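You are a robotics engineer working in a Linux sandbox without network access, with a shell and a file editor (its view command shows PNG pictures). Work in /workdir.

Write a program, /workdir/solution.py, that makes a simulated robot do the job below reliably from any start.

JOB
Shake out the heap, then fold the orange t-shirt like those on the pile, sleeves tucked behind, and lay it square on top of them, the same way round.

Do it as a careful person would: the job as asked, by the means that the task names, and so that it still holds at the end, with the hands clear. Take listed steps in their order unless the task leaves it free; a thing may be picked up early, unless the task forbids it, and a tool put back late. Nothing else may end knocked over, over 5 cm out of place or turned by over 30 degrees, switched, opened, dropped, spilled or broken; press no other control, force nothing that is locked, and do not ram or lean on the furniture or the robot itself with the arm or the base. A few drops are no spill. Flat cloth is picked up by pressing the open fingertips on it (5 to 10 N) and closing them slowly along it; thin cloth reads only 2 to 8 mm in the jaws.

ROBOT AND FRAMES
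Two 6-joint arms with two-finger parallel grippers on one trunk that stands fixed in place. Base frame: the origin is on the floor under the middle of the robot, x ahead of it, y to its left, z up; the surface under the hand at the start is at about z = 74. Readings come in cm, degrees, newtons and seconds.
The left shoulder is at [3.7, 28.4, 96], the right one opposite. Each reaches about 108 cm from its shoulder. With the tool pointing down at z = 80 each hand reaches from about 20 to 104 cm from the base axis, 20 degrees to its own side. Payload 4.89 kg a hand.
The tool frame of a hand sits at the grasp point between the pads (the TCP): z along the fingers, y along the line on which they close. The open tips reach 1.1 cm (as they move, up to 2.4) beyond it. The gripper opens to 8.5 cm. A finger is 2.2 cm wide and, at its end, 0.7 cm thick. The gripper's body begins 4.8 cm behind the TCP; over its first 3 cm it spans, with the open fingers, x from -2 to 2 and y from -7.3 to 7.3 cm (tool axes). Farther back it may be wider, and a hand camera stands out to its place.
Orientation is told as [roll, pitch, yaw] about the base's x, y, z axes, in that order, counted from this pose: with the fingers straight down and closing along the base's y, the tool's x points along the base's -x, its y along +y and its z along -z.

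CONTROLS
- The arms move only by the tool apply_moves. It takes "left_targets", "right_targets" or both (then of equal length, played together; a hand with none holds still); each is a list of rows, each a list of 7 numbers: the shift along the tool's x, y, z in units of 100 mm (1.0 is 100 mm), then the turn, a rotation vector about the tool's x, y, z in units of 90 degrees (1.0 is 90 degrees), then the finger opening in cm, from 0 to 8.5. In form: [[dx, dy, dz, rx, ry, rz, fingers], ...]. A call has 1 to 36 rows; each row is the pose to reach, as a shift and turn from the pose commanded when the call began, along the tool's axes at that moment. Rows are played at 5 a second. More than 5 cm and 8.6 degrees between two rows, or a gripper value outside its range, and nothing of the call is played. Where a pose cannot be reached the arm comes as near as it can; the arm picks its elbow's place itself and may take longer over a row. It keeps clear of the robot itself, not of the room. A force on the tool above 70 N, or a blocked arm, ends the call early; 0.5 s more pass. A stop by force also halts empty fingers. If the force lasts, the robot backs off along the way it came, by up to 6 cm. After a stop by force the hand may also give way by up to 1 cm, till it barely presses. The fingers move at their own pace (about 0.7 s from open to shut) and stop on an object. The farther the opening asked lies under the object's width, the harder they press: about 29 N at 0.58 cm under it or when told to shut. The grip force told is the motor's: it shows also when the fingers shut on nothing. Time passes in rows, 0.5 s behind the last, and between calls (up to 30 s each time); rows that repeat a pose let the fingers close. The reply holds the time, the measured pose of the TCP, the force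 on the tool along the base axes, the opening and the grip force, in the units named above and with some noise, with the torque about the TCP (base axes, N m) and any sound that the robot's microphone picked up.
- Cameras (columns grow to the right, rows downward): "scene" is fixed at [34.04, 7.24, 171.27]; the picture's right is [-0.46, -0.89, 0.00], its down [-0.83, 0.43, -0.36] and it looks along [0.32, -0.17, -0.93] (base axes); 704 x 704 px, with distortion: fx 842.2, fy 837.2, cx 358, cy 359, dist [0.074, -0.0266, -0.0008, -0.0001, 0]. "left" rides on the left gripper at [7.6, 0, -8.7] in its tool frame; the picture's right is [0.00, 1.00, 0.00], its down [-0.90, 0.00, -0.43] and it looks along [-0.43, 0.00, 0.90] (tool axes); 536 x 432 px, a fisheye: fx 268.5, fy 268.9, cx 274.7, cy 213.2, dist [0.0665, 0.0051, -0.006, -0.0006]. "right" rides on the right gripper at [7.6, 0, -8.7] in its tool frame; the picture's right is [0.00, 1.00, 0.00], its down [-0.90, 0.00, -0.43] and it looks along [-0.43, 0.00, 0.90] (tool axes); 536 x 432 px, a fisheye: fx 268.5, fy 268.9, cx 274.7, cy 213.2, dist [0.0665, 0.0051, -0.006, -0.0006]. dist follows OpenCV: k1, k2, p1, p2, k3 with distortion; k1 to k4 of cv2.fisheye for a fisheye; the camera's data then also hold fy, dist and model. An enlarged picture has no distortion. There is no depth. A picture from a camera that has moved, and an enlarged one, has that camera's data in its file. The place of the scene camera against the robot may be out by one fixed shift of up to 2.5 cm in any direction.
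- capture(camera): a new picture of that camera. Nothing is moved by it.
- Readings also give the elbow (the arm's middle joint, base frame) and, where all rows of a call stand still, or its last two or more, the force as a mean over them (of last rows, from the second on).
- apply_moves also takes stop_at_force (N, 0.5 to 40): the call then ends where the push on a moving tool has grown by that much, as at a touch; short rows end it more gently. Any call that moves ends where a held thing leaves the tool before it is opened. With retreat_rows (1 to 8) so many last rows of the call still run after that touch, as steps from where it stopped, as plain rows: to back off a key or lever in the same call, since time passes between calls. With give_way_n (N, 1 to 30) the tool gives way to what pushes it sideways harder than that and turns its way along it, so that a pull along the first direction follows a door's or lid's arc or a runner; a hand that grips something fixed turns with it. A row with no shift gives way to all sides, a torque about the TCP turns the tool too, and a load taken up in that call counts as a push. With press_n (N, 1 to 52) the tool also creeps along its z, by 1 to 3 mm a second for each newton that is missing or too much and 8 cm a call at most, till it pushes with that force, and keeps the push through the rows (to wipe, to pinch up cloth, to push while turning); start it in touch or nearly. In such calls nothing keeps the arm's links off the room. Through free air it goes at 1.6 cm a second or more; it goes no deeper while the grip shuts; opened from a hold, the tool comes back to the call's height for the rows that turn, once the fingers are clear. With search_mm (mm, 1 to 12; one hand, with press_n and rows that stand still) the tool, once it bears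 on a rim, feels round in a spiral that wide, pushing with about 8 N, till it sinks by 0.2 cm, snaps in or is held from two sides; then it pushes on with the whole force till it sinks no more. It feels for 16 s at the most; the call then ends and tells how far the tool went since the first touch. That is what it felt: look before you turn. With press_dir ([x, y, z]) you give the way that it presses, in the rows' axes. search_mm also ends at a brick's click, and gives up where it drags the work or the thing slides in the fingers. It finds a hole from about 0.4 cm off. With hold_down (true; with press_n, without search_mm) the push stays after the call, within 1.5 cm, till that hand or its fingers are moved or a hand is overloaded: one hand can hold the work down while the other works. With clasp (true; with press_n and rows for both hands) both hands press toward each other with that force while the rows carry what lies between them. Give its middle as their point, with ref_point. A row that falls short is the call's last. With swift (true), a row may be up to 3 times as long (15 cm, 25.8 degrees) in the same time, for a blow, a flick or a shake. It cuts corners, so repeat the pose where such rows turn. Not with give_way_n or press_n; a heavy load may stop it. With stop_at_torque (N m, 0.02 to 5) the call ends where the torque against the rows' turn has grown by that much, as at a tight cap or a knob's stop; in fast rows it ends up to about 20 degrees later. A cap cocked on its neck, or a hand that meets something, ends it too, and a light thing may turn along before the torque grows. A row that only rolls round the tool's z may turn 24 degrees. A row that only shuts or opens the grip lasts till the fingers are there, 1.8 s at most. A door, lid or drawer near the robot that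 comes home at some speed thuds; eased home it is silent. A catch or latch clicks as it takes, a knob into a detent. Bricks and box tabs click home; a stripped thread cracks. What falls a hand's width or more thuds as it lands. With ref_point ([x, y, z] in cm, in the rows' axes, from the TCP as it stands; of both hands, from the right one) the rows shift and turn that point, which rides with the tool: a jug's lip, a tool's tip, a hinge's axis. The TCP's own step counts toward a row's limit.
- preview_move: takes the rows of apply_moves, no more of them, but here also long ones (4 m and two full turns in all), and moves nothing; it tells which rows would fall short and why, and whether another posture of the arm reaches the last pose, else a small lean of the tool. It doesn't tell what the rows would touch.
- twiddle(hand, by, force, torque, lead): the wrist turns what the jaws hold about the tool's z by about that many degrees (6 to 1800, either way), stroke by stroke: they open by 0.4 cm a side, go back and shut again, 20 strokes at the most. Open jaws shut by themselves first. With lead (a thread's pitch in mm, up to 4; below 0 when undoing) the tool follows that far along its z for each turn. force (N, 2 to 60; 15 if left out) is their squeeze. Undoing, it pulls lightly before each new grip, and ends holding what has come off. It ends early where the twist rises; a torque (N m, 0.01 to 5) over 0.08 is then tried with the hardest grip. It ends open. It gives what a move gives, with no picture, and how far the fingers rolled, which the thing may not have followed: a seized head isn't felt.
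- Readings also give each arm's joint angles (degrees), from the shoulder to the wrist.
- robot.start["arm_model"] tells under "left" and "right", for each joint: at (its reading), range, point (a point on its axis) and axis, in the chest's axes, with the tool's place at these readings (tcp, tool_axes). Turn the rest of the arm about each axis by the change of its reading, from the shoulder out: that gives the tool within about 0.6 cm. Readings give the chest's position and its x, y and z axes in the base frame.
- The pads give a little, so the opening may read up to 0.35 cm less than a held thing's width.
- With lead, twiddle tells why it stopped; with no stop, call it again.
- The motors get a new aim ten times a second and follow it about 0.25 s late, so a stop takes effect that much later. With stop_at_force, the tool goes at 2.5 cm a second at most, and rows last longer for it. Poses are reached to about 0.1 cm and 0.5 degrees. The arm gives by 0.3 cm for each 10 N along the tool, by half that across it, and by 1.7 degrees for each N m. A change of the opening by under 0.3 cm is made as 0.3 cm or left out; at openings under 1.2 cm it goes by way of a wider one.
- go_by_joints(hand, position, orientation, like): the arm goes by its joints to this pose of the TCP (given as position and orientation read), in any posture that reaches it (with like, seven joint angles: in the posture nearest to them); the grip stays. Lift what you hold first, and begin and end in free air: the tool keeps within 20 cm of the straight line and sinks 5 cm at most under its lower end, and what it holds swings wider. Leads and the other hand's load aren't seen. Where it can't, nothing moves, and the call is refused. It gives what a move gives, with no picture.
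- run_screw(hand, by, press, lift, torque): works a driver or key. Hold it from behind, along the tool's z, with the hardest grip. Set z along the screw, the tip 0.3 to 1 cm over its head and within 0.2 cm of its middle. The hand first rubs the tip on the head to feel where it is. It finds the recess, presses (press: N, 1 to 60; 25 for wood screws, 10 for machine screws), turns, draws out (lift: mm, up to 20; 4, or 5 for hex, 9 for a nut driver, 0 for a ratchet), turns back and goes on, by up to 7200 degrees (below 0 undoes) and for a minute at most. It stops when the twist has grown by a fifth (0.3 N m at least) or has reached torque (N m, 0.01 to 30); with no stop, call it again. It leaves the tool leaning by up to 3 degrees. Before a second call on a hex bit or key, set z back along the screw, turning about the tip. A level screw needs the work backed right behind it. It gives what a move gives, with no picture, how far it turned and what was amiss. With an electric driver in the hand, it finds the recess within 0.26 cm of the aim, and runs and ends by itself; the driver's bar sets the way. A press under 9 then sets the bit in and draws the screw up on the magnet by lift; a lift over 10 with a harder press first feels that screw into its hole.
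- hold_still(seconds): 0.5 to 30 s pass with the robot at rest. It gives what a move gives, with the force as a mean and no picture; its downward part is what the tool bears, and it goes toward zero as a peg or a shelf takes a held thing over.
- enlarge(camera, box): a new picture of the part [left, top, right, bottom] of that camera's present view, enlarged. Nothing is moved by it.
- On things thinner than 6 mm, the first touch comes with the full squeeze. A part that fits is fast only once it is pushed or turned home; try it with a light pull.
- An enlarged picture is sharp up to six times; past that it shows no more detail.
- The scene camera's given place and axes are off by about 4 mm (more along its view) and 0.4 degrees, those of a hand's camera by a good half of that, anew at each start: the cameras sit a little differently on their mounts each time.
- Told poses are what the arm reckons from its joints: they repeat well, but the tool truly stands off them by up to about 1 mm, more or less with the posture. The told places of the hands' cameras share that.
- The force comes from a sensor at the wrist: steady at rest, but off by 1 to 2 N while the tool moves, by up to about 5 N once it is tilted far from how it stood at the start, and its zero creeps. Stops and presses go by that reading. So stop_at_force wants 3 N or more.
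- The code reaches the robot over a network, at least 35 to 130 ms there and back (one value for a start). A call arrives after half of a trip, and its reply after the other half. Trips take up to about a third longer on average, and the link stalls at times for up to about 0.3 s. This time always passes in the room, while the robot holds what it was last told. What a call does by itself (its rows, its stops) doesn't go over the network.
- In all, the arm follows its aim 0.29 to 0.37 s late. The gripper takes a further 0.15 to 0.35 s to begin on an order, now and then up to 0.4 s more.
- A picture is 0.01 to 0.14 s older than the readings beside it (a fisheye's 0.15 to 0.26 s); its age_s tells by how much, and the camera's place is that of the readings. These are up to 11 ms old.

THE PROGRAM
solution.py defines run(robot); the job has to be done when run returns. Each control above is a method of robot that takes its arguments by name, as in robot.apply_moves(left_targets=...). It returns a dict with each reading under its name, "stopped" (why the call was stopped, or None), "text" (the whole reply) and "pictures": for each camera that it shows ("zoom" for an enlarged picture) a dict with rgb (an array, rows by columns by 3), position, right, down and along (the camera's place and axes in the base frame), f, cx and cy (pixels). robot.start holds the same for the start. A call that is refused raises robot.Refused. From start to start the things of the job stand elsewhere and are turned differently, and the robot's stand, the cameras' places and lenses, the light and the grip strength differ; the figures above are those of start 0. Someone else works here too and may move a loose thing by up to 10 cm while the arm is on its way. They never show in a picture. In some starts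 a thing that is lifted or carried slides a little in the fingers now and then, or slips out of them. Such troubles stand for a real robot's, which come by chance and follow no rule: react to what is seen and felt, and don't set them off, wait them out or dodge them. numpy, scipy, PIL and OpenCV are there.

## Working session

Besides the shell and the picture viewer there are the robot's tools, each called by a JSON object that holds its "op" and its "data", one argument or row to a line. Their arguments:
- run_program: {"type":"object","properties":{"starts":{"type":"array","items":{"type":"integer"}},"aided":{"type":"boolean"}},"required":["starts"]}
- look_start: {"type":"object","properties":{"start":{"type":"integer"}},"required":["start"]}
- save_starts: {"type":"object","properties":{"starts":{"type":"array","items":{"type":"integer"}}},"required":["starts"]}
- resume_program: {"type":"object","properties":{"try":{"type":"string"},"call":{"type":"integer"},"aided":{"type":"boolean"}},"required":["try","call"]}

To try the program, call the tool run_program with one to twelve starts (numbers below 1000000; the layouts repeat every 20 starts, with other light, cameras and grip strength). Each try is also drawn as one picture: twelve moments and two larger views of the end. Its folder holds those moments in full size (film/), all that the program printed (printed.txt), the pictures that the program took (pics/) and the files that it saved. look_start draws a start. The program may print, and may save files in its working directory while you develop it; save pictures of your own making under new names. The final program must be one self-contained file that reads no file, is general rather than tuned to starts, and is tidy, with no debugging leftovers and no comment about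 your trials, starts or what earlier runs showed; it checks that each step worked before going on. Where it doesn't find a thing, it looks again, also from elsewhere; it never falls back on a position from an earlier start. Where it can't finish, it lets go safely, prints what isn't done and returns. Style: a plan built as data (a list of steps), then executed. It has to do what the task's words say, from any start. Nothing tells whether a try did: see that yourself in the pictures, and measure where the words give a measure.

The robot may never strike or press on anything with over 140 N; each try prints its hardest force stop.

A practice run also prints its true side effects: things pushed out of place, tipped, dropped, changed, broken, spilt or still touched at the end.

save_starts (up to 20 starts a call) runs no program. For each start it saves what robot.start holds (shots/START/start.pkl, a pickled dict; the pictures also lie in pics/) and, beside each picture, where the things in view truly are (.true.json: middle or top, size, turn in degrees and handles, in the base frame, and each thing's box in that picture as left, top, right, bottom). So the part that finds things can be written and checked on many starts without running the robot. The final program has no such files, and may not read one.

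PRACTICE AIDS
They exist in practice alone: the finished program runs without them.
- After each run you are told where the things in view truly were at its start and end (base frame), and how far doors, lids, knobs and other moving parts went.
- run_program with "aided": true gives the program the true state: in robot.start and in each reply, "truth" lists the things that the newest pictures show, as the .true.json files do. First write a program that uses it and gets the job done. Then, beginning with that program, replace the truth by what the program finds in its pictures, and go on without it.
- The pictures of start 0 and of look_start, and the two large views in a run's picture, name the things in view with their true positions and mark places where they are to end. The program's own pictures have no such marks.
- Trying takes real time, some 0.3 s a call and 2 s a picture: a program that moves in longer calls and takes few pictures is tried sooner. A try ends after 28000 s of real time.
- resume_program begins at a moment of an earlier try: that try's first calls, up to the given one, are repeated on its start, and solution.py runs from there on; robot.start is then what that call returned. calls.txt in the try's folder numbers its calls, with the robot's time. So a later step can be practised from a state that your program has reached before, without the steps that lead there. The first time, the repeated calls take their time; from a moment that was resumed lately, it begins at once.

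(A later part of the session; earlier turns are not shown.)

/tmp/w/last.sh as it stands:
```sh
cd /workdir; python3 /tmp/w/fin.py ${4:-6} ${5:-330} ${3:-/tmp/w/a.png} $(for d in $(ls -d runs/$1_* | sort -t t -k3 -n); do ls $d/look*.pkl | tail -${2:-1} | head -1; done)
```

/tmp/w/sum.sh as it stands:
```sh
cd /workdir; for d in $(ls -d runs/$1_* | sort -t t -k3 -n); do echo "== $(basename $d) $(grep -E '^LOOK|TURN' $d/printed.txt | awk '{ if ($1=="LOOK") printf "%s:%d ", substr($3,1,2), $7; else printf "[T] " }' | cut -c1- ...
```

```bash
cd /workdir; sh /tmp/w/sum.sh 041 "ONPILE|FLAW|Could|While|Error|Not done" | cut -c1-220 | head -80; python3 /tmp/w/lt.py 041 | cut -c1-220 | head -30; python3 /tmp/w/hf.py 041 | cut -c1-220 | head -30; sh /tmp/w/last.sh 041 1 /tmp/w/a.png 4 440
```

```text
== 041_start140 sh:429 sh:943 sh:1124 op:2345 la:2453 la:2987 fo:1706 tu:1263 fi:1147 fi:950 
ONPILE mid [-1.4 -0.2] turn 2.6 edge [13.  13.1 13.  12.6 12.4 12.5] box 34.5 x 36.0 stack 34.5 x 36.2 bare 1.0 out 1.1 crease 8.1
ONPILE mid [-0.7  0.2] turn 2.0 edge [13.6 13.4 13.2 13.  13.1 13.1] box 27.2 x 36.7 stack 27.2 x 36.9 bare 0.5 out 0.6 crease 0.2
== 041_start141 sh:412 sh:872 sh:857 op:2134 la:2772 la:2591 la:2873 la:2575 la:2891 fo:1730 tu:1312 fi:1196 fi:964 
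ONPILE mid [-0.7 -0.7] turn 0.2 edge [14.5 14.5 14.2 13.9 13.3 13. ] box 35.0 x 37.1 stack 35.0 x 37.3 bare 0.5 out 0.7 crease 12.9
ONPILE mid [-0.7  0.4] turn -0.5 edge [14.9 14.8 14.5 14.1 13.7 13.4] box 27.6 x 35.9 stack 27.6 x 35.9 bare 0.5 out 1.3 crease 2.2
== 041_start142 sh:381 sh:830 sh:993 op:2283 la:2462 la:2885 [T] la:1589 la:2815 fo:1746 tu:1399 fi:1240 fi:974 
ONPILE mid [-1.5 -0.5] turn -0.3 edge [14.8 14.7 14.3 14.  13.8 13.5] box 36.6 x 36.6 stack 36.6 x 36.6 bare 0.5 out 0.4 crease 0.6
ONPILE mid [-0.3 -0.1] turn -0.9 edge [15.1 15.2 15.  14.8 14.7 14.3] box 28.7 x 36.0 stack 28.7 x 36.1 bare 1.4 out 0.7 crease 0.4
== 041_start143 sh:429 sh:837 sh:860 op:1893 la:2929 la:2700 la:2896 fo:1682 tu:1289 fi:1153 fi:961 
ONPILE mid [-1.1 -0.9] turn 2.8 edge [13.7 14.1 14.1 13.7 13.4 13.3] box 35.0 x 35.6 stack 35.0 x 35.8 bare 1.6 out 0.9 crease 12.8
ONPILE mid [-1.3 -0.2] turn 1.9 edge [14.  13.8 13.7 13.5 13.3 12.7] box 28.1 x 36.0 stack 28.3 x 36.3 bare 1.5 out 0.7 crease 0.9
== 041_start147 sh:377 sh:980 sh:1071 op:2000 la:2425 la:2638 la:2942 la:2538 la:2913 la:2610 la:2864 fo:1591 tu:1327 fi:1191 fi:1007 
ONPILE mid [-1.3 -0.5] turn -1.6 edge [15.3 15.3 14.8 14.7 14.8 13.9] box 36.4 x 35.5 stack 36.4 x 35.7 bare 0.7 out 0.8 crease 15.9
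ONPILE mid [-0.5 -0.1] turn -1.9 edge [16.3 16.3 15.7 15.4 15.4 14.5] box 29.6 x 35.3 stack 29.6 x 35.5 bare 0.5 out 1.2 crease 1.0
== 041_start148 sh:435 sh:964 sh:1047 op:2312 la:2469 la:2926 fo:1761 sh:1772 sh:913 sh:1075 op:1996 la:2805 la:2708 la:2969 fo:1766 tu:1321 fi:1212 fi:966 
FLAW the fold is not at the pile's length
Could not fold the lower half behind: the fold is not at the pile's length
ONPILE mid [-1.8 -1. ] turn 1.0 edge [14.3 14.  13.8 13.4 13.  12.6] box 35.9 x 36.6 stack 35.9 x 36.8 bare 0.5 out 0.6 crease 0.1
ONPILE mid [-0.3 -0.3] turn -0.9 edge [15.3 15.3 14.7 14.1 13.7 13.4] box 28.0 x 36.1 stack 28.0 x 36.1 bare 2.2 out 0.7 crease 0.1
== 041_start150 sh:363 sh:977 sh:763 op:1555 la:2900 [T] la:1236 la:2874 fo:1722 tu:1303 fi:1194 fi:946 
ONPILE mid [-1.6 -0.3] turn -0.6 edge [13.3 13.4 13.3 12.9 12.7 12.6] box 35.3 x 36.8 stack 35.3 x 37.0 bare 0.5 out 1.3 crease 8.6
ONPILE mid [-0.9  0.7] turn -2.4 edge [14.2 14.2 13.9 13.5 13.  12.9] box 27.7 x 36.1 stack 27.7 x 36.5 bare 1.0 out 0.2 crease 0.1
== 041_start153 sh:413 sh:933 sh:924 op:1869 la:2680 la:2751 la:2992 la:2646 la:2991 fo:1727 tu:1358 fi:1240 fi:1003 
ONPILE mid [-1.6 -0.7] turn 0.4 edge [15.6 15.2 15.  14.3 14.1 13.5] box 36.8 x 36.9 stack 36.8 x 37.1 bare 0.7 out 0.5 crease 12.2
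ONPILE mid [-0.6  0.1] turn -2.1 edge [16.3 16.1 15.5 15.1 14.5 13.8] box 29.2 x 36.0 stack 29.2 x 36.3 bare 1.0 out 0.9 crease 0.6
== 041_start154 sh:389 sh:856 sh:934 op:2137 la:2568 la:2913 [T] la:1659 la:2991 fo:1735 tu:1357 fi:1183 fi:958 
ONPILE mid [-1.1  0. ] turn 0.4 edge [14.8 14.9 14.  14.  13.9 13.5] box 36.0 x 35.7 stack 36.0 x 35.8 bare 1.0 out 0.4 crease 1.1
ONPILE mid [-0.4  0.2] turn -0.4 edge [15.2 14.9 14.7 14.5 14.2 14.3] box 28.2 x 35.2 stack 28.2 x 35.4 bare 0.5 out 1.1 crease 1.8
== 041_start155 sh:359 sh:862 sh:957 op:2087 la:2476 la:3014 [T] la:1665 la:2904 fo:1774 tu:1439 sh:1454 sh:705 sh:949 op:2480 la:3004 fo:1758 tu:1468 sh:1484 sh:626 sh:1133 op:2145 la:2572 la:2961 [T] la:1606 la:2811 fo
FLAW the right side is not straight
Could not tuck the right side and sleeve behind: the right side is not straight
FLAW the right side is not straight
Could not tuck the right side and sleeve behind: the right side is not straight
ONPILE mid [-0.8 -0.7] turn -0.7 edge [14.2 14.5 14.3 14.1 13.7 13.3] box 36.0 x 36.7 stack 36.0 x 36.9 bare 0.5 out 0.8 crease 0.0
ONPILE mid [-0.6  0.5] turn -2.3 edge [15.  15.  14.6 14.3 13.7 13.2] box 27.8 x 36.8 stack 28.0 x 36.6 bare 2.0 out 0.8 crease 0.4
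== 041_start157 sh:358 sh:902 sh:785 op:2024 la:2600 la:3008 [T] la:1583 la:2900 fo:1653 tu:1300 fi:1180 fi:935 sh:0 fi:932 sh:681 sh:1014 op:1782 la:2735 la:2803 fo:1703 tu:1321 fi:1172 fi:933 
ONPILE mid [-1.  -0.8] turn 1.2 edge [15.2 15.1 14.6 14.3 14.  13.9] box 36.2 x 35.1 stack 36.2 x 35.1 bare 1.0 out 0.5 crease 2.5
ONPILE mid [-1.1  0. ] turn -2.4 edge [15.5 15.4 15.  14.6 14.3 14.2] box 28.7 x 34.2 stack 28.7 x 34.8 bare 1.8 out 0.5 crease 0.8
FLAW it has not the pile's size
Could not see that it lies square on the pile: it has not the pile's size
ONPILE mid [-1.3 -0.9] turn 0.4 edge [14.1 13.8 13.4 12.9 13.3 13.2] box 35.5 x 35.5 stack 35.5 x 35.7 bare 0.5 out 0.4 crease 0.5
ONPILE mid [-0.2  0.1] turn -0.8 edge [15.2 14.6 14.1 13.9 13.5 13.3] box 27.5 x 35.5 stack 27.5 x 35.7 bare 1.4 out 1.0 crease 0.6
== 041_start159 sh:413 sh:1052 sh:908 op:2122 la:2433 la:3022 fo:1704 tu:1311 fi:1014 fi:1131 fi:908 
ONPILE mid [ 4.3 -0.1] turn -1.2 edge [13.3 13.5 13.7 13.5 13.5 12.7] box 29.9 x 36.2 stack 34.4 x 36.5 bare 5.5 out 0.2 crease 18.5
ONPILE mid [-0.7 -0.2] turn 0.9 edge [12.9 12.8 12.8 12.7 12.9 13. ] box 34.4 x 36.4 stack 34.4 x 36.6 bare 1.5 out 0.2 crease 8.2
ONPILE mid [-0.   0.4] turn -1.0 edge [13.4 13.9 13.6 13.6 13.6 13.6] box 26.9 x 36.2 stack 26.9 x 36.3 bare 1.0 out 0.5 crease 1.3
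041_start140 35.7 RT far ['0.68'] [-2. 10.] | [-1.4 -0.2] turn 2.6 pin [8.8 9.4] far ['0.87'] near ['0.44'] hem [ 0. 11.]
041_start141 36.0 RT far ['0.59'] [-4.  9.] | [-0.7 -0.7] turn 0.2 pin [8.9 9.1] far ['2.57'] near ['0.77'] hem [ 1. 13.]
041_start142 34.7 RT far ['0.88'] [-11.   7.] | [-1.5 -0.5] turn -0.3 pin [8.7 8.7] far ['0.52'] near ['0.68'] hem [ 0. 13.]
041_start143 35.0 RT far ['0.68'] [-3.  9.] | [-1.1 -0.9] turn 2.8 pin [9.  8.3] far ['0.48'] near ['0.27'] hem [2. 8.]
041_start147 34.6 RT far ['1.44'] [-9. 11.] | [-1.3 -0.5] turn -1.6 pin [8.9 8.5] far ['0.70'] near ['0.62'] hem [ 1. 12.]
041_start148 34.9 RT far ['0.72'] [-4. 10.] | [-1.8 -1. ] turn 1.0 pin [8.4 8.2] far ['1.24'] near ['0.44'] hem [ 4. 15.]
041_start150 35.1 RT far ['0.72'] [-5. 10.] | [-1.6 -0.3] turn -0.6 pin [8.6 9.1] far ['0.55'] near ['0.47'] hem [-1.  9.]
041_start153 35.7 RT far ['0.66'] [-5. 10.] | [-1.6 -0.7] turn 0.4 pin [8.7 9.1] far ['1.78'] near ['0.24'] hem [ 3. 15.]
041_start154 34.5 RT far ['0.69'] [-7.  9.] | [-1.1  0. ] turn 0.4 pin [8.9 9.1] far ['0.56'] near ['0.48'] hem [ 1. 12.]
041_start155 35.7 RT far ['0.64'] [-5.  9.] | [-0.8 -0.7] turn -0.7 pin [9.2 8.9] far ['0.40'] near ['0.20', '0.52'] hem [11. -5.]
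041_start157 33.6 RT far ['0.77'] [-6. 13.] | [-1.  -0.8] turn 1.2 pin [9.1 7.8] far ['0.64'] near ['0.40'] hem [12. -3.]
041_start157 35.1 RT far ['0.77'] [-4.  9.] | [-1.3 -0.9] turn 0.4 pin [8.9 8.4] far ['0.59'] near ['0.33'] hem [ 2. 12.]
041_start159 35.3 RT far ['0.65'] [-2.  9.] | [-0.7 -0.2] turn 0.9 pin [8.9 9.3] far ['0.53'] near ['0.32'] hem [ 0. 12.]
041_start140 plen 35.8 neck 88.3 len 58.8 pinch-depth 33.8 ['0.44', '0.44'] 1 -> depth 35.9 vis-true neck 0.0 true neck 70.5 foldx 34.6 hem [-11.1  -8.3]
041_start141 plen 35.7 neck 83.6 len 59.9 pinch-depth 34.1 ['0.41', '0.53'] 1 -> depth 36.4 vis-true neck 0.2 true neck 70.7 foldx 34.5 hem [-10.3 -11.7]
041_start142 plen 35.9 neck 80.9 len 56.6 pinch-depth 34.4 ['0.56', '0.40'] 1 -> depth 35.2 vis-true neck -0.1 true neck 70.5 foldx 35.2 hem [ -8.1 -10.1]
041_start143 plen 35.5 neck 90.8 len 59.2 pinch-depth 32.6 ['0.44', '0.56'] 1 -> depth 35.5 vis-true neck 0.4 true neck 70.3 foldx 35.2 hem [-4.8 -9.4]
041_start147 plen 35.6 neck 83.7 len 59.2 pinch-depth 32.9 ['0.35', '0.47'] 1 -> depth 34.7 vis-true neck 0.5 true neck 69.1 foldx 34.9 hem [-5.  -6.7]
041_start148 plen 35.9 neck 79.8 len 55.0 pinch-depth 30.9 ['0.68', '0.44'] 1 -> depth 37.1 vis-true neck 0.2 true neck 71.8 foldx 34.9 hem [-13.3 -14.2]
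041_start148 plen 35.9 neck 83.1 len 58.2 pinch-depth 33.9 ['0.36', '0.64'] 1 -> depth 35.7 vis-true neck 0.1 true neck 70.4 foldx 34.8 hem [-9.9 -8.6]
041_start150 plen 36.0 neck 81.3 len 58.1 pinch-depth 34.6 ['0.47', '0.45'] 1 -> depth 35.5 vis-true neck -0.1 true neck 70.3 foldx 34.7 hem [-11.4  -9.9]
041_start153 plen 35.9 neck 83.2 len 58.4 pinch-depth 33.2 ['0.35', '0.45'] 1 -> depth 35.9 vis-true neck 0.5 true neck 69.7 foldx 34.3 hem [-7.6 -9.1]
041_start154 plen 35.5 neck 82.1 len 60.4 pinch-depth 33.6 ['0.41', '0.43'] 1 -> depth 35.1 vis-true neck -0.2 true neck 70.1 foldx 34.8 hem [-6.6 -9. ]
041_start155 plen 35.9 neck 85.0 len 56.4 pinch-depth 34.2 ['0.44', '0.48'] 1 -> depth 35.4 vis-true neck 0.0 true neck 69.7 foldx 34.3 hem [-11.7  -8.6]
041_start155 plen 35.9 neck 87.7 len 58.4 pinch-depth 34.4 ['0.40', '0.32'] 1 -> depth 36.0 vis-true neck -0.2 true neck 70.9 foldx 34.7 hem [-8.7 -9.3]
041_start155 plen 35.9 neck 83.8 len 55.3 pinch-depth 33.9 ['0.44', '0.40'] 1 -> depth 36.2 vis-true neck -0.1 true neck 70.3 foldx 34.0 hem [-11.7  -9.6]
041_start157 plen 35.8 neck 85.5 len 54.8 pinch-depth 32.7 ['0.40', '0.40'] 1 -> depth 33.7 vis-true neck 1.2 true neck 67.6 foldx 35.1 hem [-6.1 -2.6]
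041_start157 plen 35.8 neck 83.9 len 53.6 pinch-depth 33.4 ['0.55', '0.53'] 1 -> depth 35.2 vis-true neck 0.6 true neck 70.1 foldx 35.5 hem [-8.1 -9.5]
041_start159 plen 35.7 neck 83.5 len 62.1 pinch-depth 33.6 ['0.36', '0.36'] 1 -> depth 35.7 vis-true neck 0.0 true neck 70.3 foldx 34.6 hem [ -8.1 -10.9]
[[ 1.   -0.11 -0.15]
 [-0.11  1.    0.15]
 [-0.15  0.15  1.  ]] [33.515625 35.575    24.271875] [0.88648159 0.73527206 2.18367299]
```

View /tmp/w/a.png

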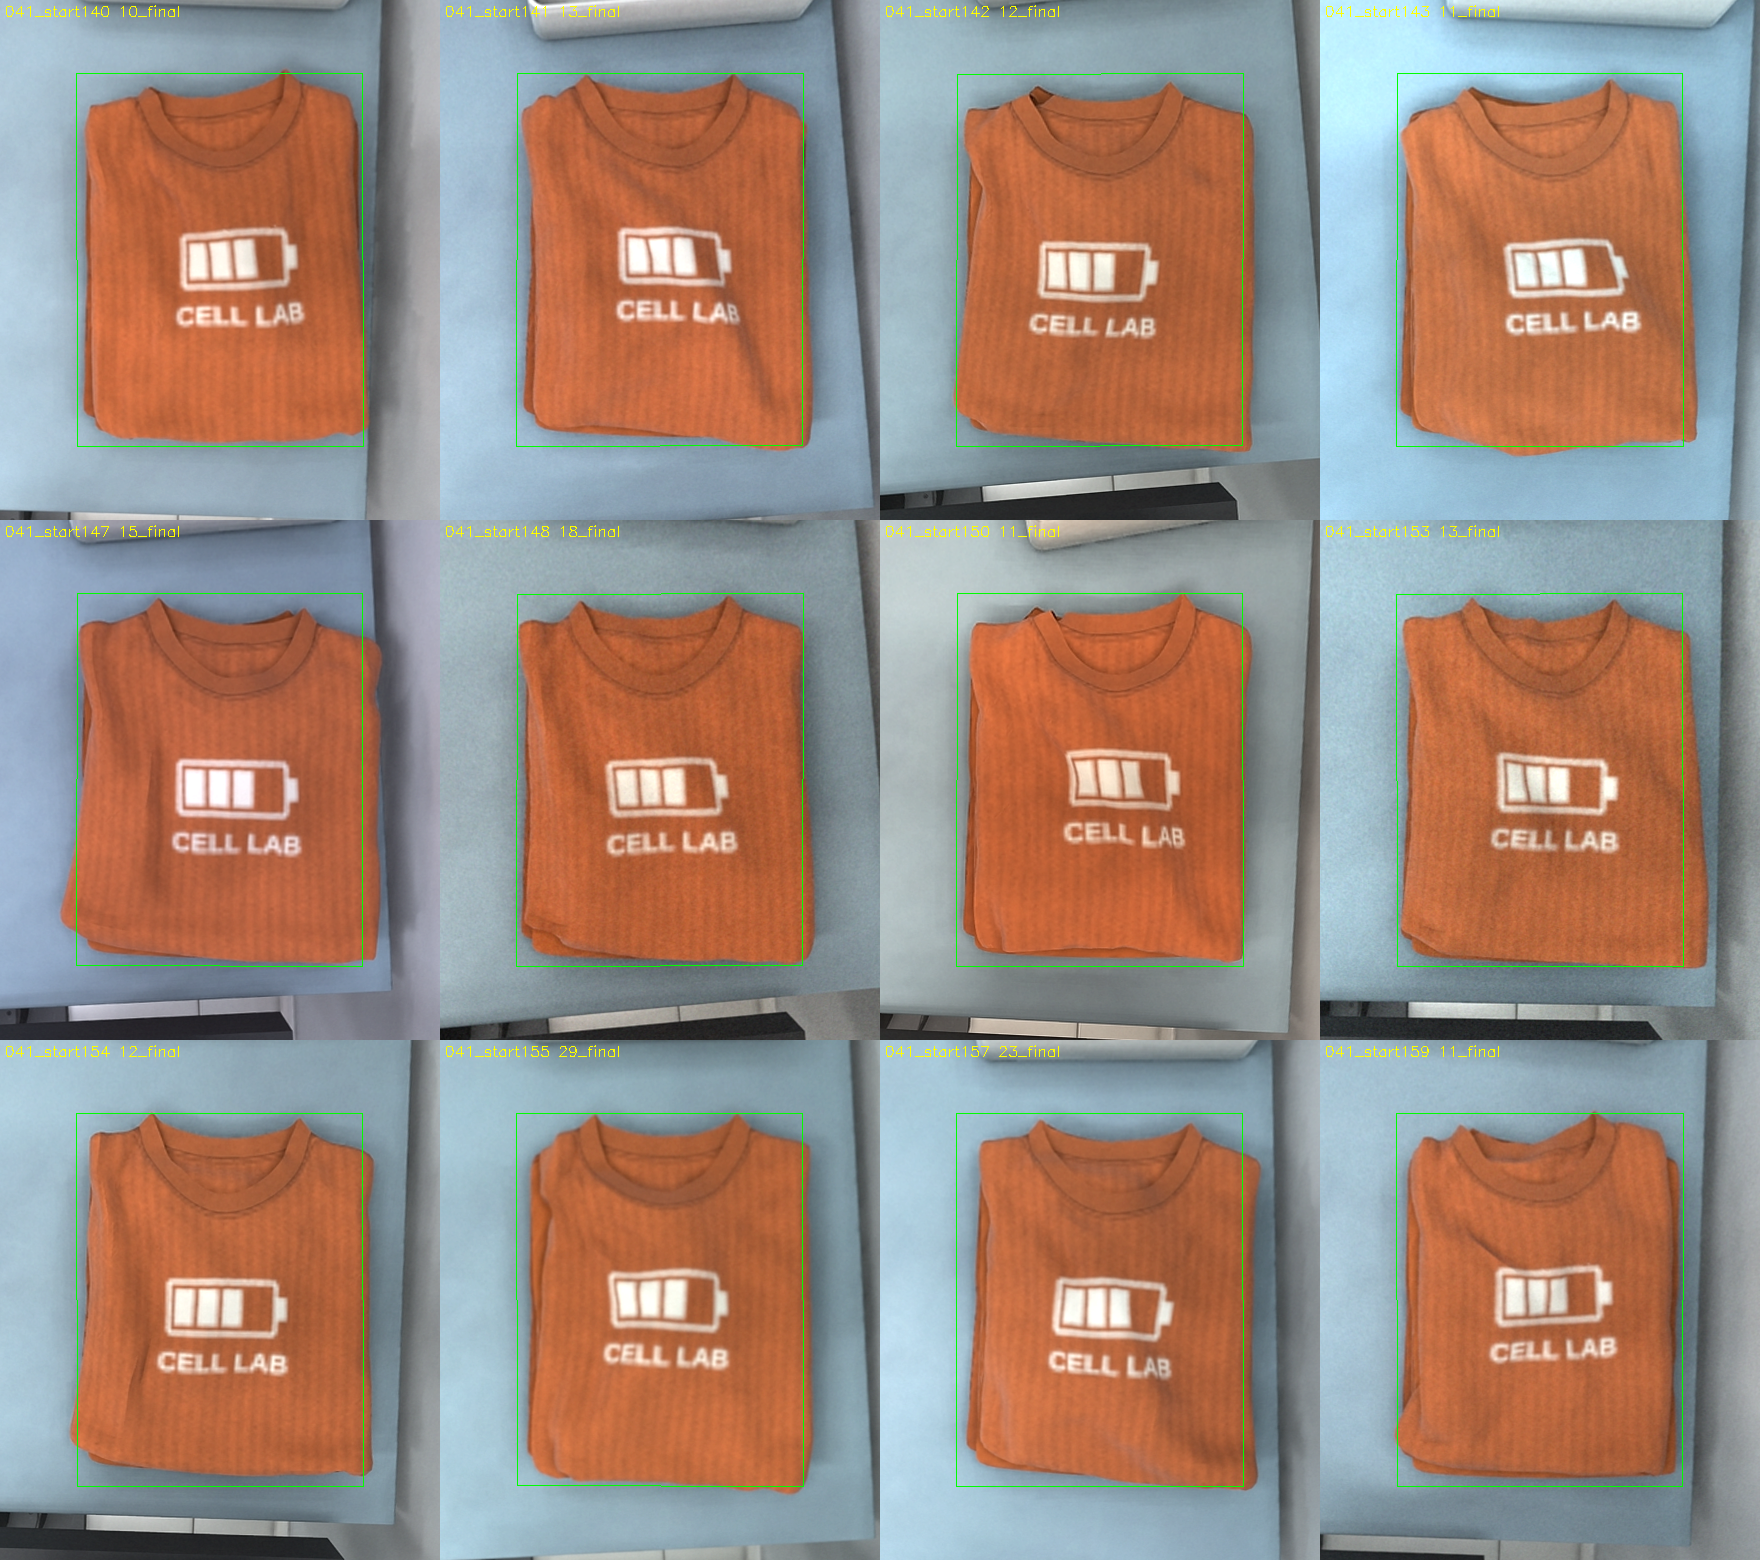

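```bash
cd /workdir; wc -l dev/src/*.py; cat dev/build.sh; cat dev/src/a_base.py dev/src/b_arms.py
```

```text
  109 dev/src/a_base.py
  207 dev/src/b_arms.py
  202 dev/src/c_vision.py
  546 dev/src/d_job.py
 1064 total
cd /workdir; cat dev/src/[a-d]_*.py > dev/main.py
if [ "$1" = final ]; then cp dev/main.py solution.py; else cat dev/main.py dev/stereo.py dev/var.py dev/hooks2.py > solution.py; fi
"""Shake out the heaped t-shirt, fold it like those on the pile and lay it square on top of them.

The shirt is folded face up. For each fold both hands pinch it on the fold line, lift it until the part
beyond the line hangs behind the rest, and lay it down again on that part.
Lengths are in cm and angles in degrees, in the robot's base frame.
"""
import re
from dataclasses import dataclass
from typing import Callable

import cv2
import numpy as np
from scipy import ndimage
from scipy.optimize import least_squares
from scipy.spatial.transform import Rotation

HANDS = ("left", "right")
SIDE = {"left": 1, "right": -1}
OTHER = {"left": "right", "right": "left"}
TOOL_DOWN = np.diag([-1.0, 1.0, -1.0])
WIDE_OPEN, FINGER_WIDTH = 8.5, 2.2
ONE_LAYER, SEVERAL_LAYERS = 0.11, 0.2
TABLE_TOP = 74.0


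class Setback(Exception):
    """A step did not have its effect."""


# ---------------------------------------------------------------- geometry

def norm(v):
    return np.linalg.norm(v, axis=-1)


def unit(v):
    return np.asarray(v) / (norm(v)[..., None] + 1e-9)


def bearing(v):
    return float(np.degrees(np.arctan2(v[1], v[0])))


def toward(angle):
    return np.array([np.cos(np.radians(angle)), np.sin(np.radians(angle))])


def wrap(angle, period=360.0):
    return (angle + period / 2) % period - period / 2


def at(xy, z):
    return np.array([xy[0], xy[1], z], float)


@dataclass
class Frame:
    """Level axes on a shirt: 'up' runs along the heading, from hem to collar, and 'across' to the left of it."""
    origin: np.ndarray
    heading: float

    @property
    def axes(self):
        return np.array([toward(self.heading + 90), toward(self.heading)])

    def point(self, across, up):
        return self.origin + np.stack([across, up], -1) @ self.axes

    def local(self, points):
        return (points - self.origin) @ self.axes.T

    def shifted(self, across, up):
        return Frame(self.point(across, up), self.heading)

    def toward(self, other, share):
        return Frame(self.origin + share * (other.origin - self.origin), self.heading + share * (other.heading - self.heading))


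@dataclass
class Box(Frame):
    """A folded shirt; the origin is the middle of its folded edge."""
    width: float
    length: float

    @property
    def middle(self):
        return self.point(0, self.length / 2)

    @property
    def corners(self):
        return self.point(np.array([1, -1, -1, 1]) * self.width / 2, np.array([0, 0, 1, 1]) * self.length)

    def beyond(self, points):
        """How far these points lie outside the box."""
        half = np.array([self.width, self.length]) / 2
        return (np.abs(self.local(points) - (0, half[1])) - half).max(-1)


@dataclass
class Room:
    """The table's edges (x), the wall behind the pile (y), and the free stretch (y) between pile and clutter."""
    near: float = 15.0
    far: float = 110.0
    wall: float = -90.0
    right: float = -60.0
    left: float = 60.0
    pile_top: float = TABLE_TOP + 4


# ---------------------------------------------------------------- arms

def tip_length(opening):
    """How far the fingertips reach beyond the TCP at this opening."""
    return 2.4 - 5.715 * (1 - np.sqrt(1 - ((opening / 2 - 0.55) / 5.715) ** 2))


def tool_axes(yaw, leans):
    """Axes of a tool turned by yaw, then leaned (degrees along base x, y) away from straight down."""
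    turns = Rotation.from_rotvec(np.c_[leans[:, 1], -leans[:, 0], np.zeros(len(leans))], degrees=True)
    return (turns * Rotation.from_euler("z", yaw, degrees=True)).as_matrix() @ TOOL_DOWN


@dataclass
class Pose:
    """Place of the fingertips, tool axes, finger opening, and how far the arm falls short of it."""
    tip: np.ndarray
    axes: np.ndarray
    opening: float
    strain: float = 0.0

    @property
    def tcp(self):
        return self.tip - tip_length(self.opening) * self.axes[:, 2]

    def moved(self, shift=(0, 0, 0), opening=None):
        return Pose(self.tip + shift, self.axes, self.opening if opening is None else opening)

    def lifted(self, height):
        """This pose higher up and, where it is near the robot's shoulders, farther out."""
        return self.moved((np.clip(32 - self.tip[0], 0, height / 2), 0, height))

    def turn_to(self, other):
        return Rotation.from_matrix(self.axes.T @ other.axes).as_rotvec(degrees=True)

    def part_way(self, other, share):
        axes = self.axes @ Rotation.from_rotvec(share * self.turn_to(other), degrees=True).as_matrix()
        opening = float(np.clip(self.opening + share * (other.opening - self.opening), 0, WIDE_OPEN))
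        return Pose(self.tcp + share * (other.tcp - self.tcp) + tip_length(opening) * axes[:, 2], axes, opening)

    def row_to(self, other):
        shift = self.axes.T @ (other.tcp - self.tcp)
        return [*(shift / 10).tolist(), *(self.turn_to(other) / 90).tolist(), float(other.opening)]


class Arms:
    """Both arms, moved by fingertip poses."""
    UPPER_ARM, FOREARM, SIDE_OFFSET, WRIST_LINK, HAND_LENGTH = 42.5, 39.2, 13.4, 10.0, 26.5
    FOLDED, EASY, STRETCHED, CLEARANCE = 20.0, 78.5, 81.2, 3.8
    LEANS = np.array([(x, y) for x in range(-100, 101, 4) for y in range(-100, 101, 4) if np.hypot(x, y) <= 100])

    def __init__(self, robot, room):
        self.robot, self.room, self.state = robot, room, robot.start
        self.base = {h: np.add(robot.start["chest position"], (6, 42 * SIDE[h], 0)) for h in HANDS}
        self.grip = {h: min(self.state[h + "_opening"], WIDE_OPEN) for h in HANDS}
        self.yaw = {h: self.state[h + "_orientation"][2] for h in HANDS}

    def pose(self, hand):
        axes = Rotation.from_euler("xyz", self.state[hand + "_orientation"], degrees=True).as_matrix() @ TOOL_DOWN
        return Pose(self.state[hand + "_position"] + tip_length(self.grip[hand]) * axes[:, 2], axes, self.grip[hand])

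    def holds(self, hand, thickness=ONE_LAYER):
        return self.grip[hand] == 0 and self.state[hand + "_opening"] > thickness

    def wrist(self, hand, tip, axes):
        """For each of the tool axes: the wrist's centre, the forearm's end, and the step aside from there."""
        centre = tip - self.HAND_LENGTH * axes[:, :, 2]
        out = centre[:, :2] - self.base[hand][:2]
        azimuth = np.arctan2(out[:, 1], out[:, 0]) + SIDE[hand] * np.arcsin(np.minimum(self.SIDE_OFFSET / norm(out), 1))
        normal = np.c_[-np.sin(azimuth), np.cos(azimuth), np.zeros(len(axes))]
        aside = -SIDE[hand] * self.SIDE_OFFSET * normal
        return centre, centre - self.WRIST_LINK * unit(np.cross(axes[:, :, 2], normal)) - aside, aside

    def skeleton(self, hand, pose):
        """Points along an arm in this pose, and its thickness there."""
        centre, forearm, aside = (part[0] for part in self.wrist(hand, pose.tip, pose.axes[None]))
        base = self.base[hand]
        stretch, along = norm(forearm - base), unit(forearm - base)
        ahead = min((stretch ** 2 + self.UPPER_ARM ** 2 - self.FOREARM ** 2) / (2 * stretch), self.UPPER_ARM)
        elbow = base + ahead * along + np.sqrt(self.UPPER_ARM ** 2 - ahead ** 2) * unit((0, 0, 1) - along[2] * along)
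        joints = [(base, 7.5), (base + 1.15 * aside, 6.5), (elbow + aside, 6), (elbow, 6), (forearm, 4.5),
                  (forearm + aside, 4.5), (centre, 5), (pose.tip, 3)]
        joints = np.array([np.r_[point, radius] for point, radius in joints])
        balls = np.linspace(joints[:-1], joints[1:], 9).reshape(-1, 4)
        return balls[:, :3], balls[:, 3]

    @staticmethod
    def hand_parts(tip, axes):
        """For each of the tool axes: the hand's camera and knuckles, as points with their thickness."""
        return [(tip + axes @ (7.6, 0, -11.5), 3.5), (tip + axes @ (0, 4.5, -8), 3), (tip + axes @ (0, -4.5, -8), 3)]

    def overhang(self, tip, axes):
        """By how much a hand at the back of the table, where tall things may stand, leaves the free stretch."""
        excess = [radius - 1.5 + np.maximum(self.room.right - point[:, 1], point[:, 1] - self.room.left)
                  for point, radius in self.hand_parts(tip, axes)]
        at_the_back = tip[0] > (self.room.near + self.room.far) / 2 and tip[2] < self.room.pile_top
        return np.maximum(excess, 0).max(0) * at_the_back

    def strain(self, hand, tip, axes, beside=None):
        """By how much each of the tool axes is out of reach or too near a wall, the table or the other hand's arm."""
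        centre, forearm, aside = self.wrist(hand, tip, axes)
        stretch = norm(forearm - self.base[hand])
        excess = [stretch - self.STRETCHED, 0.05 * (stretch - self.EASY), self.FOLDED - stretch,
                  24 - norm((centre - self.base[hand])[:, :2]),
                  30 * (np.abs((unit(aside) * axes[:, :, 2]).sum(1)) - 0.87)]
        hand_parts = self.hand_parts(tip, axes)
        for point, radius in [(forearm, 7), (centre, 7)] + hand_parts:
            floor = np.where(point[:, 1] < self.room.right - 2, self.room.pile_top, TABLE_TOP)
            excess += [point[:, 0] + radius - self.room.far, self.room.wall + radius - point[:, 1],
                       floor + radius - point[:, 2], radius + 9 - norm(point - self.base[hand] - aside)]
        if beside:
            balls, radii = self.skeleton(OTHER[hand], beside)
            wrist_parts = [forearm, forearm + aside, (forearm + aside + centre) / 2, centre - 2 * axes[:, :, 2],
                           centre + 5 * axes[:, :, 2], centre + 12 * axes[:, :, 2]]
            for point, radius in [(point, 4.3) for point in wrist_parts] + hand_parts:
                excess.append(radius + self.CLEARANCE - (norm(point[:, None] - balls) - radii).min(1))
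        return np.maximum(excess, 0).sum(0)

    def azimuth(self, hand, tip):
        return bearing(self.wrist(hand, tip, TOOL_DOWN[None])[2][0]) + 90 * SIDE[hand]

    def reach(self, hand, tip, yaw=None, opening=None, lean=(0, 0), beside=None, level=False):
        """A pose with the fingertips there, leaning off the wished lean no more than reach and room demand."""
        tip = np.asarray(tip, float)
        azimuth = self.azimuth(hand, tip)
        self.yaw[hand] = np.clip(self.yaw[hand] if yaw is None else yaw, azimuth - 150, azimuth + 150)
        axes = tool_axes(self.yaw[hand], self.LEANS)
        strains = self.strain(hand, tip, axes, beside)
        best = np.argmin(norm(self.LEANS - lean) + 100 * strains + 150 * level * np.abs(axes[:, 2, 1]))
        return Pose(tip, axes[best], self.grip[hand] if opening is None else opening, max(strains[best] - 0.2, 0))

    def line(self, hand, start, end, count, lean=(0, 0)):
        return [self.reach(hand, tip, lean=lean) for tip in np.linspace(start, end, count + 1)[1:]]

    def over(self, hand, tip, closing, opening, slack=0.0, turn_after=0.0):
        """Yaw and pose that set both fingertips level about this point, to close along that bearing."""
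        easiest = self.azimuth(hand, tip) - turn_after / 2
        options = []
        for twist in range(-84, 85, 12):
            yaw = easiest + wrap(closing + twist - 90 - easiest, 180)
            leans = np.arange(-48, 49, 4)[:, None] * toward(yaw)
            axes = tool_axes(yaw, leans)
            cost = norm(leans) + 100 * self.strain(hand, tip, axes) + 40 * self.overhang(tip, axes)
            cost += 0.5 * abs(twist) + 2 * max(abs(twist) - slack, 0)
            options.append((cost.min(), yaw, Pose(tip, axes[cost.argmin()], opening)))
        return min(options, key=lambda option: option[0])[1:]

    def swing(self, goal, yaws, opening=None, rise=0.0):
        """Ways that take both hands to these points, turning about their middle so that they stay apart."""
        def describe(tips):
            across = tips["left"] - tips["right"]
            return np.r_[(tips["left"] + tips["right"]) / 2, wrap(bearing(across) - 90), norm(across[:2]), across[2]]

        start = {h: self.pose(h).lifted(rise) for h in HANDS}
        first, last, first_yaws = describe({h: start[h].tip for h in HANDS}), describe(goal), dict(self.yaw)
        count = int(max(abs(last[3] - first[3]) / 25, norm(last[:3] - first[:3]) / 45)) + 1
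        ways = {h: [start[h]] if rise else [] for h in HANDS}
        for share in np.arange(1, count + 1) / count:
            now = first + share * (last - first)
            across = at(now[4] * toward(now[3] + 90), now[5])
            for h in HANDS:
                yaw = first_yaws[h] + share * (yaws[h] - first_yaws[h])
                ways[h].append(self.reach(h, now[:3] + SIDE[h] * across / 2, yaw, opening))
        return ways

    def play(self, rows, **options):
        """Play equally long lists of poses, one pose a row. Returns how many rows were used up."""
        targets = {h + "_targets": [self.pose(h).row_to(pose) for pose in poses] for h, poses in rows.items()}
        held = [h for h, poses in rows.items() if self.holds(h) and poses[-1].opening == 0]
        try:
            self.state = self.robot.apply_moves(**targets, **options)
        except self.robot.Refused as refusal:
            raise Setback(f"a move was refused: {refusal}")
        ended = re.search(r"\brow (\d+)", self.state["text"])
        played = min(int(ended[1]) if ended else 36, *map(len, rows.values()))
        self.grip.update({h: poses[played - 1].opening for h, poses in rows.items()})
        if self.state["stopped"] and not {"stop_at_force", "press_n"} & set(options):
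            raise Setback(self.state["stopped"])
        if not all(map(self.holds, held)):
            raise Setback("the shirt slipped out of the fingers")
        return played

    def rows(self, ways, step):
        """The hands' ways cut into rows, in step with each other."""
        here = {h: self.pose(h) for h in ways}
        rows = {h: [] for h in ways}
        for k in range(max(map(len, ways.values()))):
            goal = {h: way[min(k, len(way) - 1)] for h, way in ways.items()}
            count = 1 + int(max(max(norm(goal[h].tcp - here[h].tcp) / step, norm(here[h].turn_to(goal[h])) / 8.2)
                                for h in ways))
            for h in ways:
                rows[h] += [here[h].part_way(goal[h], (i + 1) / count) for i in range(count)]
            here = goal
        return rows

    def move(self, ways, step=4.8, settle=0, **options):
        """Take the hands through their lists of poses; after a row that falls short they go on with the next."""
        ways = {h: way + way[-1:] * settle for h, way in ways.items()}
        for _ in range(14):
            rows = self.rows(ways, step)
            played = self.play({h: poses[:36] for h, poses in rows.items()}, **options)
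            ways = {h: poses[played:] for h, poses in rows.items()}
            if self.state["stopped"] or not any(ways.values()):
                return
        raise Setback("the arms cannot follow their way")
```

```bash
cd /workdir; cat dev/src/c_vision.py
```

```text
# ---------------------------------------------------------------- seeing

ORANGE = 0.14
CELL = 0.25
GRID = np.stack(np.meshgrid(np.arange(8, 115, CELL), np.arange(-90, 80, CELL), indexing="ij"), -1)

# The left half of a t-shirt's outline as (across, up), from the back of the neck; HEM from the middle of the hem.
HALF_BODY, COLLAR_TIPS = 23.4, 1.3
COLLAR = [(0, -0.3), (4, 0), (7.3, COLLAR_TIPS), (8.6, -0.5), (12, -1.9)]
SHOULDER = [(12, -1.9), (20, -5)]
HEM = [[(0, 0), (HALF_BODY - 2, 0)], [(HALF_BODY, 2), (HALF_BODY, 16)]]


def project(picture, points):
    """Pixels at which a picture shows these points."""
    rays = np.asarray(points, float) - picture["position"]
    x, y, z = (rays @ picture[axis] for axis in ("right", "down", "along"))
    if picture.get("model") == "fisheye":
        radius = np.hypot(x, y) + 1e-9
        angle = np.minimum(np.arctan2(radius, z), 1.4)
        scale = angle * np.polyval([*picture["dist"][::-1], 1], angle ** 2) / radius
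    else:
        scale = 1 / np.maximum(z, 1e-3)
    return np.stack([picture["f"] * x * scale + picture["cx"],
                     picture.get("fy", picture["f"]) * y * scale + picture["cy"]], -1)


def top_view(picture, height, grid=GRID):
    """The picture laid onto a level plane, one pixel per cell; black where it shows nothing."""
    pixels = project(picture, np.dstack([grid, np.full(grid.shape[:2], height)])).astype(np.float32)
    view = cv2.remap(picture["rgb"], pixels[..., 0], pixels[..., 1], cv2.INTER_LINEAR, borderMode=cv2.BORDER_REPLICATE)
    rows, columns = picture["rgb"].shape[:2]
    view[((pixels < 0) | (pixels > (columns - 1, rows - 1))).any(-1)] = 0
    return view


def warmth(view):
    """Red over blue, whatever the brightness."""
    view = cv2.GaussianBlur(view.astype(np.float32), (0, 0), 0.7)
    return (view[..., 0] - view[..., 2]) / (view.sum(-1) + 20)


def is_orange(view):
    return warmth(view) > ORANGE


def grown(mask, by):
    """A mask grown (or, below zero, shrunk) by so many cm."""
    if by < 0:
        return ~grown(~mask, -by)
    return cv2.distanceTransform((~mask).astype(np.uint8), cv2.DIST_L2, 5) <= by / CELL


def sample(image, points):
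    return ndimage.map_coordinates(image, ((points - GRID[0, 0]) / CELL).T, order=1, mode="nearest")


def area(mask):
    return mask.sum() * CELL ** 2


def patches(mask, smallest):
    """The connected parts of a mask that have at least this area, the largest first."""
    labels, _ = ndimage.label(mask)
    sizes = np.bincount(labels.ravel())[1:] * CELL ** 2
    return [labels == i + 1 for i in np.argsort(-sizes) if sizes[i] >= smallest]


def creases(view):
    """Cells of orange cloth that lie in the narrow shadow of a crease."""
    light = cv2.GaussianBlur(view[..., 0].astype(np.float32), (0, 0), 0.7)
    plain = grown(grown(is_orange(view), -2.5), 1.7)
    return plain & (light < 0.79 * ndimage.grey_closing(light, size=(11, 11)))


def table_edges(views):
    """The x of the table's near and far edge: where its blue tint begins and ends."""
    rise = 0
    for view in views:
        plain = ~grown(is_orange(view) | (view.sum(-1) == 0), 2) & (np.abs(GRID[..., 1]) < 40)
        rise = rise + (np.clip(ndimage.gaussian_filter(warmth(view), 2, order=(1, 0)), -0.01, 0.01) * plain).sum(1)
    xs = GRID[:, 0, 0]
    return xs[np.argmin(rise * (xs < 50))], xs[np.argmax(rise * (xs > 70))]


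def things_on_table(view, room):
    """Cells of the table whose colour is not the table's own."""
    tint = warmth(view)
    table = (GRID[..., 0] > room.near + 3) & (GRID[..., 0] < room.far - 12) & ~grown(view.sum(-1) == 0, 1)
    return table & (np.abs(tint - np.median(tint[table])) > 0.06)


class Outline:
    """A garment as seen from above."""

    def __init__(self, cloth, view):
        self.view, self.mask = view, ndimage.binary_fill_holes(cloth)
        self.points = GRID[self.mask]
        self.middle = self.points.mean(0)
        self.area = area(self.mask)
        self.ink = self.mask & ~is_orange(view)
        self.lettering = GRID[self.ink]
        outside, inside = (cv2.distanceTransform(m.astype(np.uint8), cv2.DIST_L2, 5) for m in (~self.mask, self.mask))
        self.distance = ndimage.gaussian_filter((outside - inside).astype(float) * CELL, 1)

    def gap(self, points):
        """How far these points lie outside the outline (below zero: inside)."""
        return sample(self.distance, points)

    def is_smooth(self):
        return area(creases(self.view) & self.mask) < 4

    def farthest_from(self, point):
        return self.points[np.argmax(norm(self.points - point))]

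    def outermost(self, direction):
        return self.points[np.argmax(self.points @ direction)]

    def corner(self, near, inset=2.0):
        """Where to pinch the corner near this point, and the bearing in which the corner points."""
        tip = self.points[np.argmin(norm(self.points - near))]
        out = unit(tip - self.points[norm(self.points - tip) < 6].mean(0))
        return tip - inset * out, bearing(out)

    def fit(self, lines, guess):
        """The frame in which these lines and their mirror images lie best on the outline, and their mean gap."""
        half = np.concatenate([np.linspace(a, b, int(2 * norm(np.subtract(a, b))), endpoint=False)
                               for line in lines for a, b in zip(line, line[1:])])
        shape = np.r_[half, half * (-1, 1)]

        def shifted(by):
            return Frame(guess.origin + by[:2], guess.heading + by[2])

        best = least_squares(lambda by: self.gap(shifted(by).point(*shape.T)), np.zeros(3), loss="soft_l1", f_scale=0.4)
        return shifted(best.x), np.abs(best.fun).mean()

    def hem(self):
        """The frame of the hem, if it lies straight with both its corners free."""
        hull = cv2.approxPolyDP(cv2.convexHull(self.points.astype(np.float32)), 1.5, True)[:, 0].astype(float)
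        fits = [self.fit(HEM, Frame((a + b) / 2, bearing(a - b) - 90)) for a in hull for b in hull
                if abs(norm(a - b) - 2 * HALF_BODY) < 9 and (self.middle - a) @ toward(bearing(a - b) - 90) > 12]
        frame, gap = min(fits, key=lambda fit: fit[1], default=(None, np.inf))
        return frame if gap < 1.0 else None

    def neck(self):
        """The frame of the neck if the shirt lies spread with its collar away from the robot, and the fit's gap."""
        guess = Frame(np.array([self.points[:, 0].max() - 1.5, self.middle[1]]), 0)
        return self.fit([COLLAR, SHOULDER, [(HALF_BODY, -30), (HALF_BODY, -50)]], guess)

    def free_ends(self):
        """Two points to hang a half-open shirt from: its far corners, or else its far tip and a tip at one side."""
        corners = [self.outermost(toward(angle)) for angle in (55, -55)]
        if self.neck()[1] < 1.25 and norm(corners[0] - corners[1]) > 33:
            return corners
        apex = self.outermost(toward(0))
        nearer, farther = sorted((self.outermost(toward(a)) for a in (115, -115)), key=lambda p: norm(p - apex))
        straight_edge = self.gap(np.linspace(apex, nearer, 30)).max() < 3 and norm(apex - nearer) > 30
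        return [apex, nearer if straight_edge else farther]

    def shows_print(self, frame, within=HALF_BODY):
        """Whether the chest print lies on top, with its middle no farther than this from the frame's midline."""
        return len(self.lettering) * CELL ** 2 > 12 and abs(np.median(frame.local(self.lettering)[:, 0])) < within

    def follow_print(self, earlier, frame, heading):
        """Where a frame of an earlier outline lies now, judged by the chest print; it faces about this heading."""
        middle = np.median(frame.local(earlier.lettering), axis=0)
        places = middle[:, None] + np.mgrid[-9:9:0.4, -8:8:0.4].reshape(2, -1)
        guess = np.r_[np.median(self.lettering, axis=0) - middle @ Frame(0, heading).axes, heading]
        for blur in 5, 2:
            then, now = (ndimage.gaussian_filter(outline.ink * 1.0, blur) for outline in (earlier, self))
            wanted = sample(then, frame.point(*places))
            guess = least_squares(lambda p: sample(now, Frame(p[:2], p[2]).point(*places)) - wanted, guess).x
        return Frame(guess[:2], guess[2])

    def extents(self, frame, axis, places):
        """Least and greatest coordinate along one axis of the frame, at these places along the other."""
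        local = frame.local(self.points)
        cuts = [local[np.abs(local[:, 1 - axis] - place) < 0.4, axis] for place in places]
        return np.array([(cut.min(), cut.max()) if len(cut) else (0, 0) for cut in cuts]) + (-CELL / 3, CELL / 3)

    def box(self):
        """The rectangle of a folded shirt that lies with its collar away from the robot."""
        frame = Frame(self.middle, wrap(cv2.minAreaRect(self.points.astype(np.float32))[2], 90))
        places = np.arange(-12, 11)
        for _ in range(2):
            sides = self.extents(frame, 0, places)
            slope, offset = np.polyfit(places, sides.mean(1), 1)
            frame = Frame(frame.point(offset, 0), frame.heading + np.degrees(np.arctan(slope)))
        ends = self.extents(frame, 1, np.arange(-10, 11))
        fold = np.median(ends[:, 0])
        return Box(frame.point(0, fold), frame.heading, np.median(np.diff(sides)), ends[:, 1].max() - fold)


def folded_shirts(view):
    """The boxes of the orange rectangles in a top view."""
    orange = ndimage.binary_fill_holes(is_orange(view))
    outlines = [Outline(grown(core, 7) & orange, view) for core in patches(grown(orange, -5), 200)]
    boxes = [(outline.box(), outline) for outline in outlines]
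    return [box for box, outline in boxes if abs(outline.area / (box.width * box.length) - 0.95) < 0.06
            and box.beyond(outline.points).max() < 3]
```

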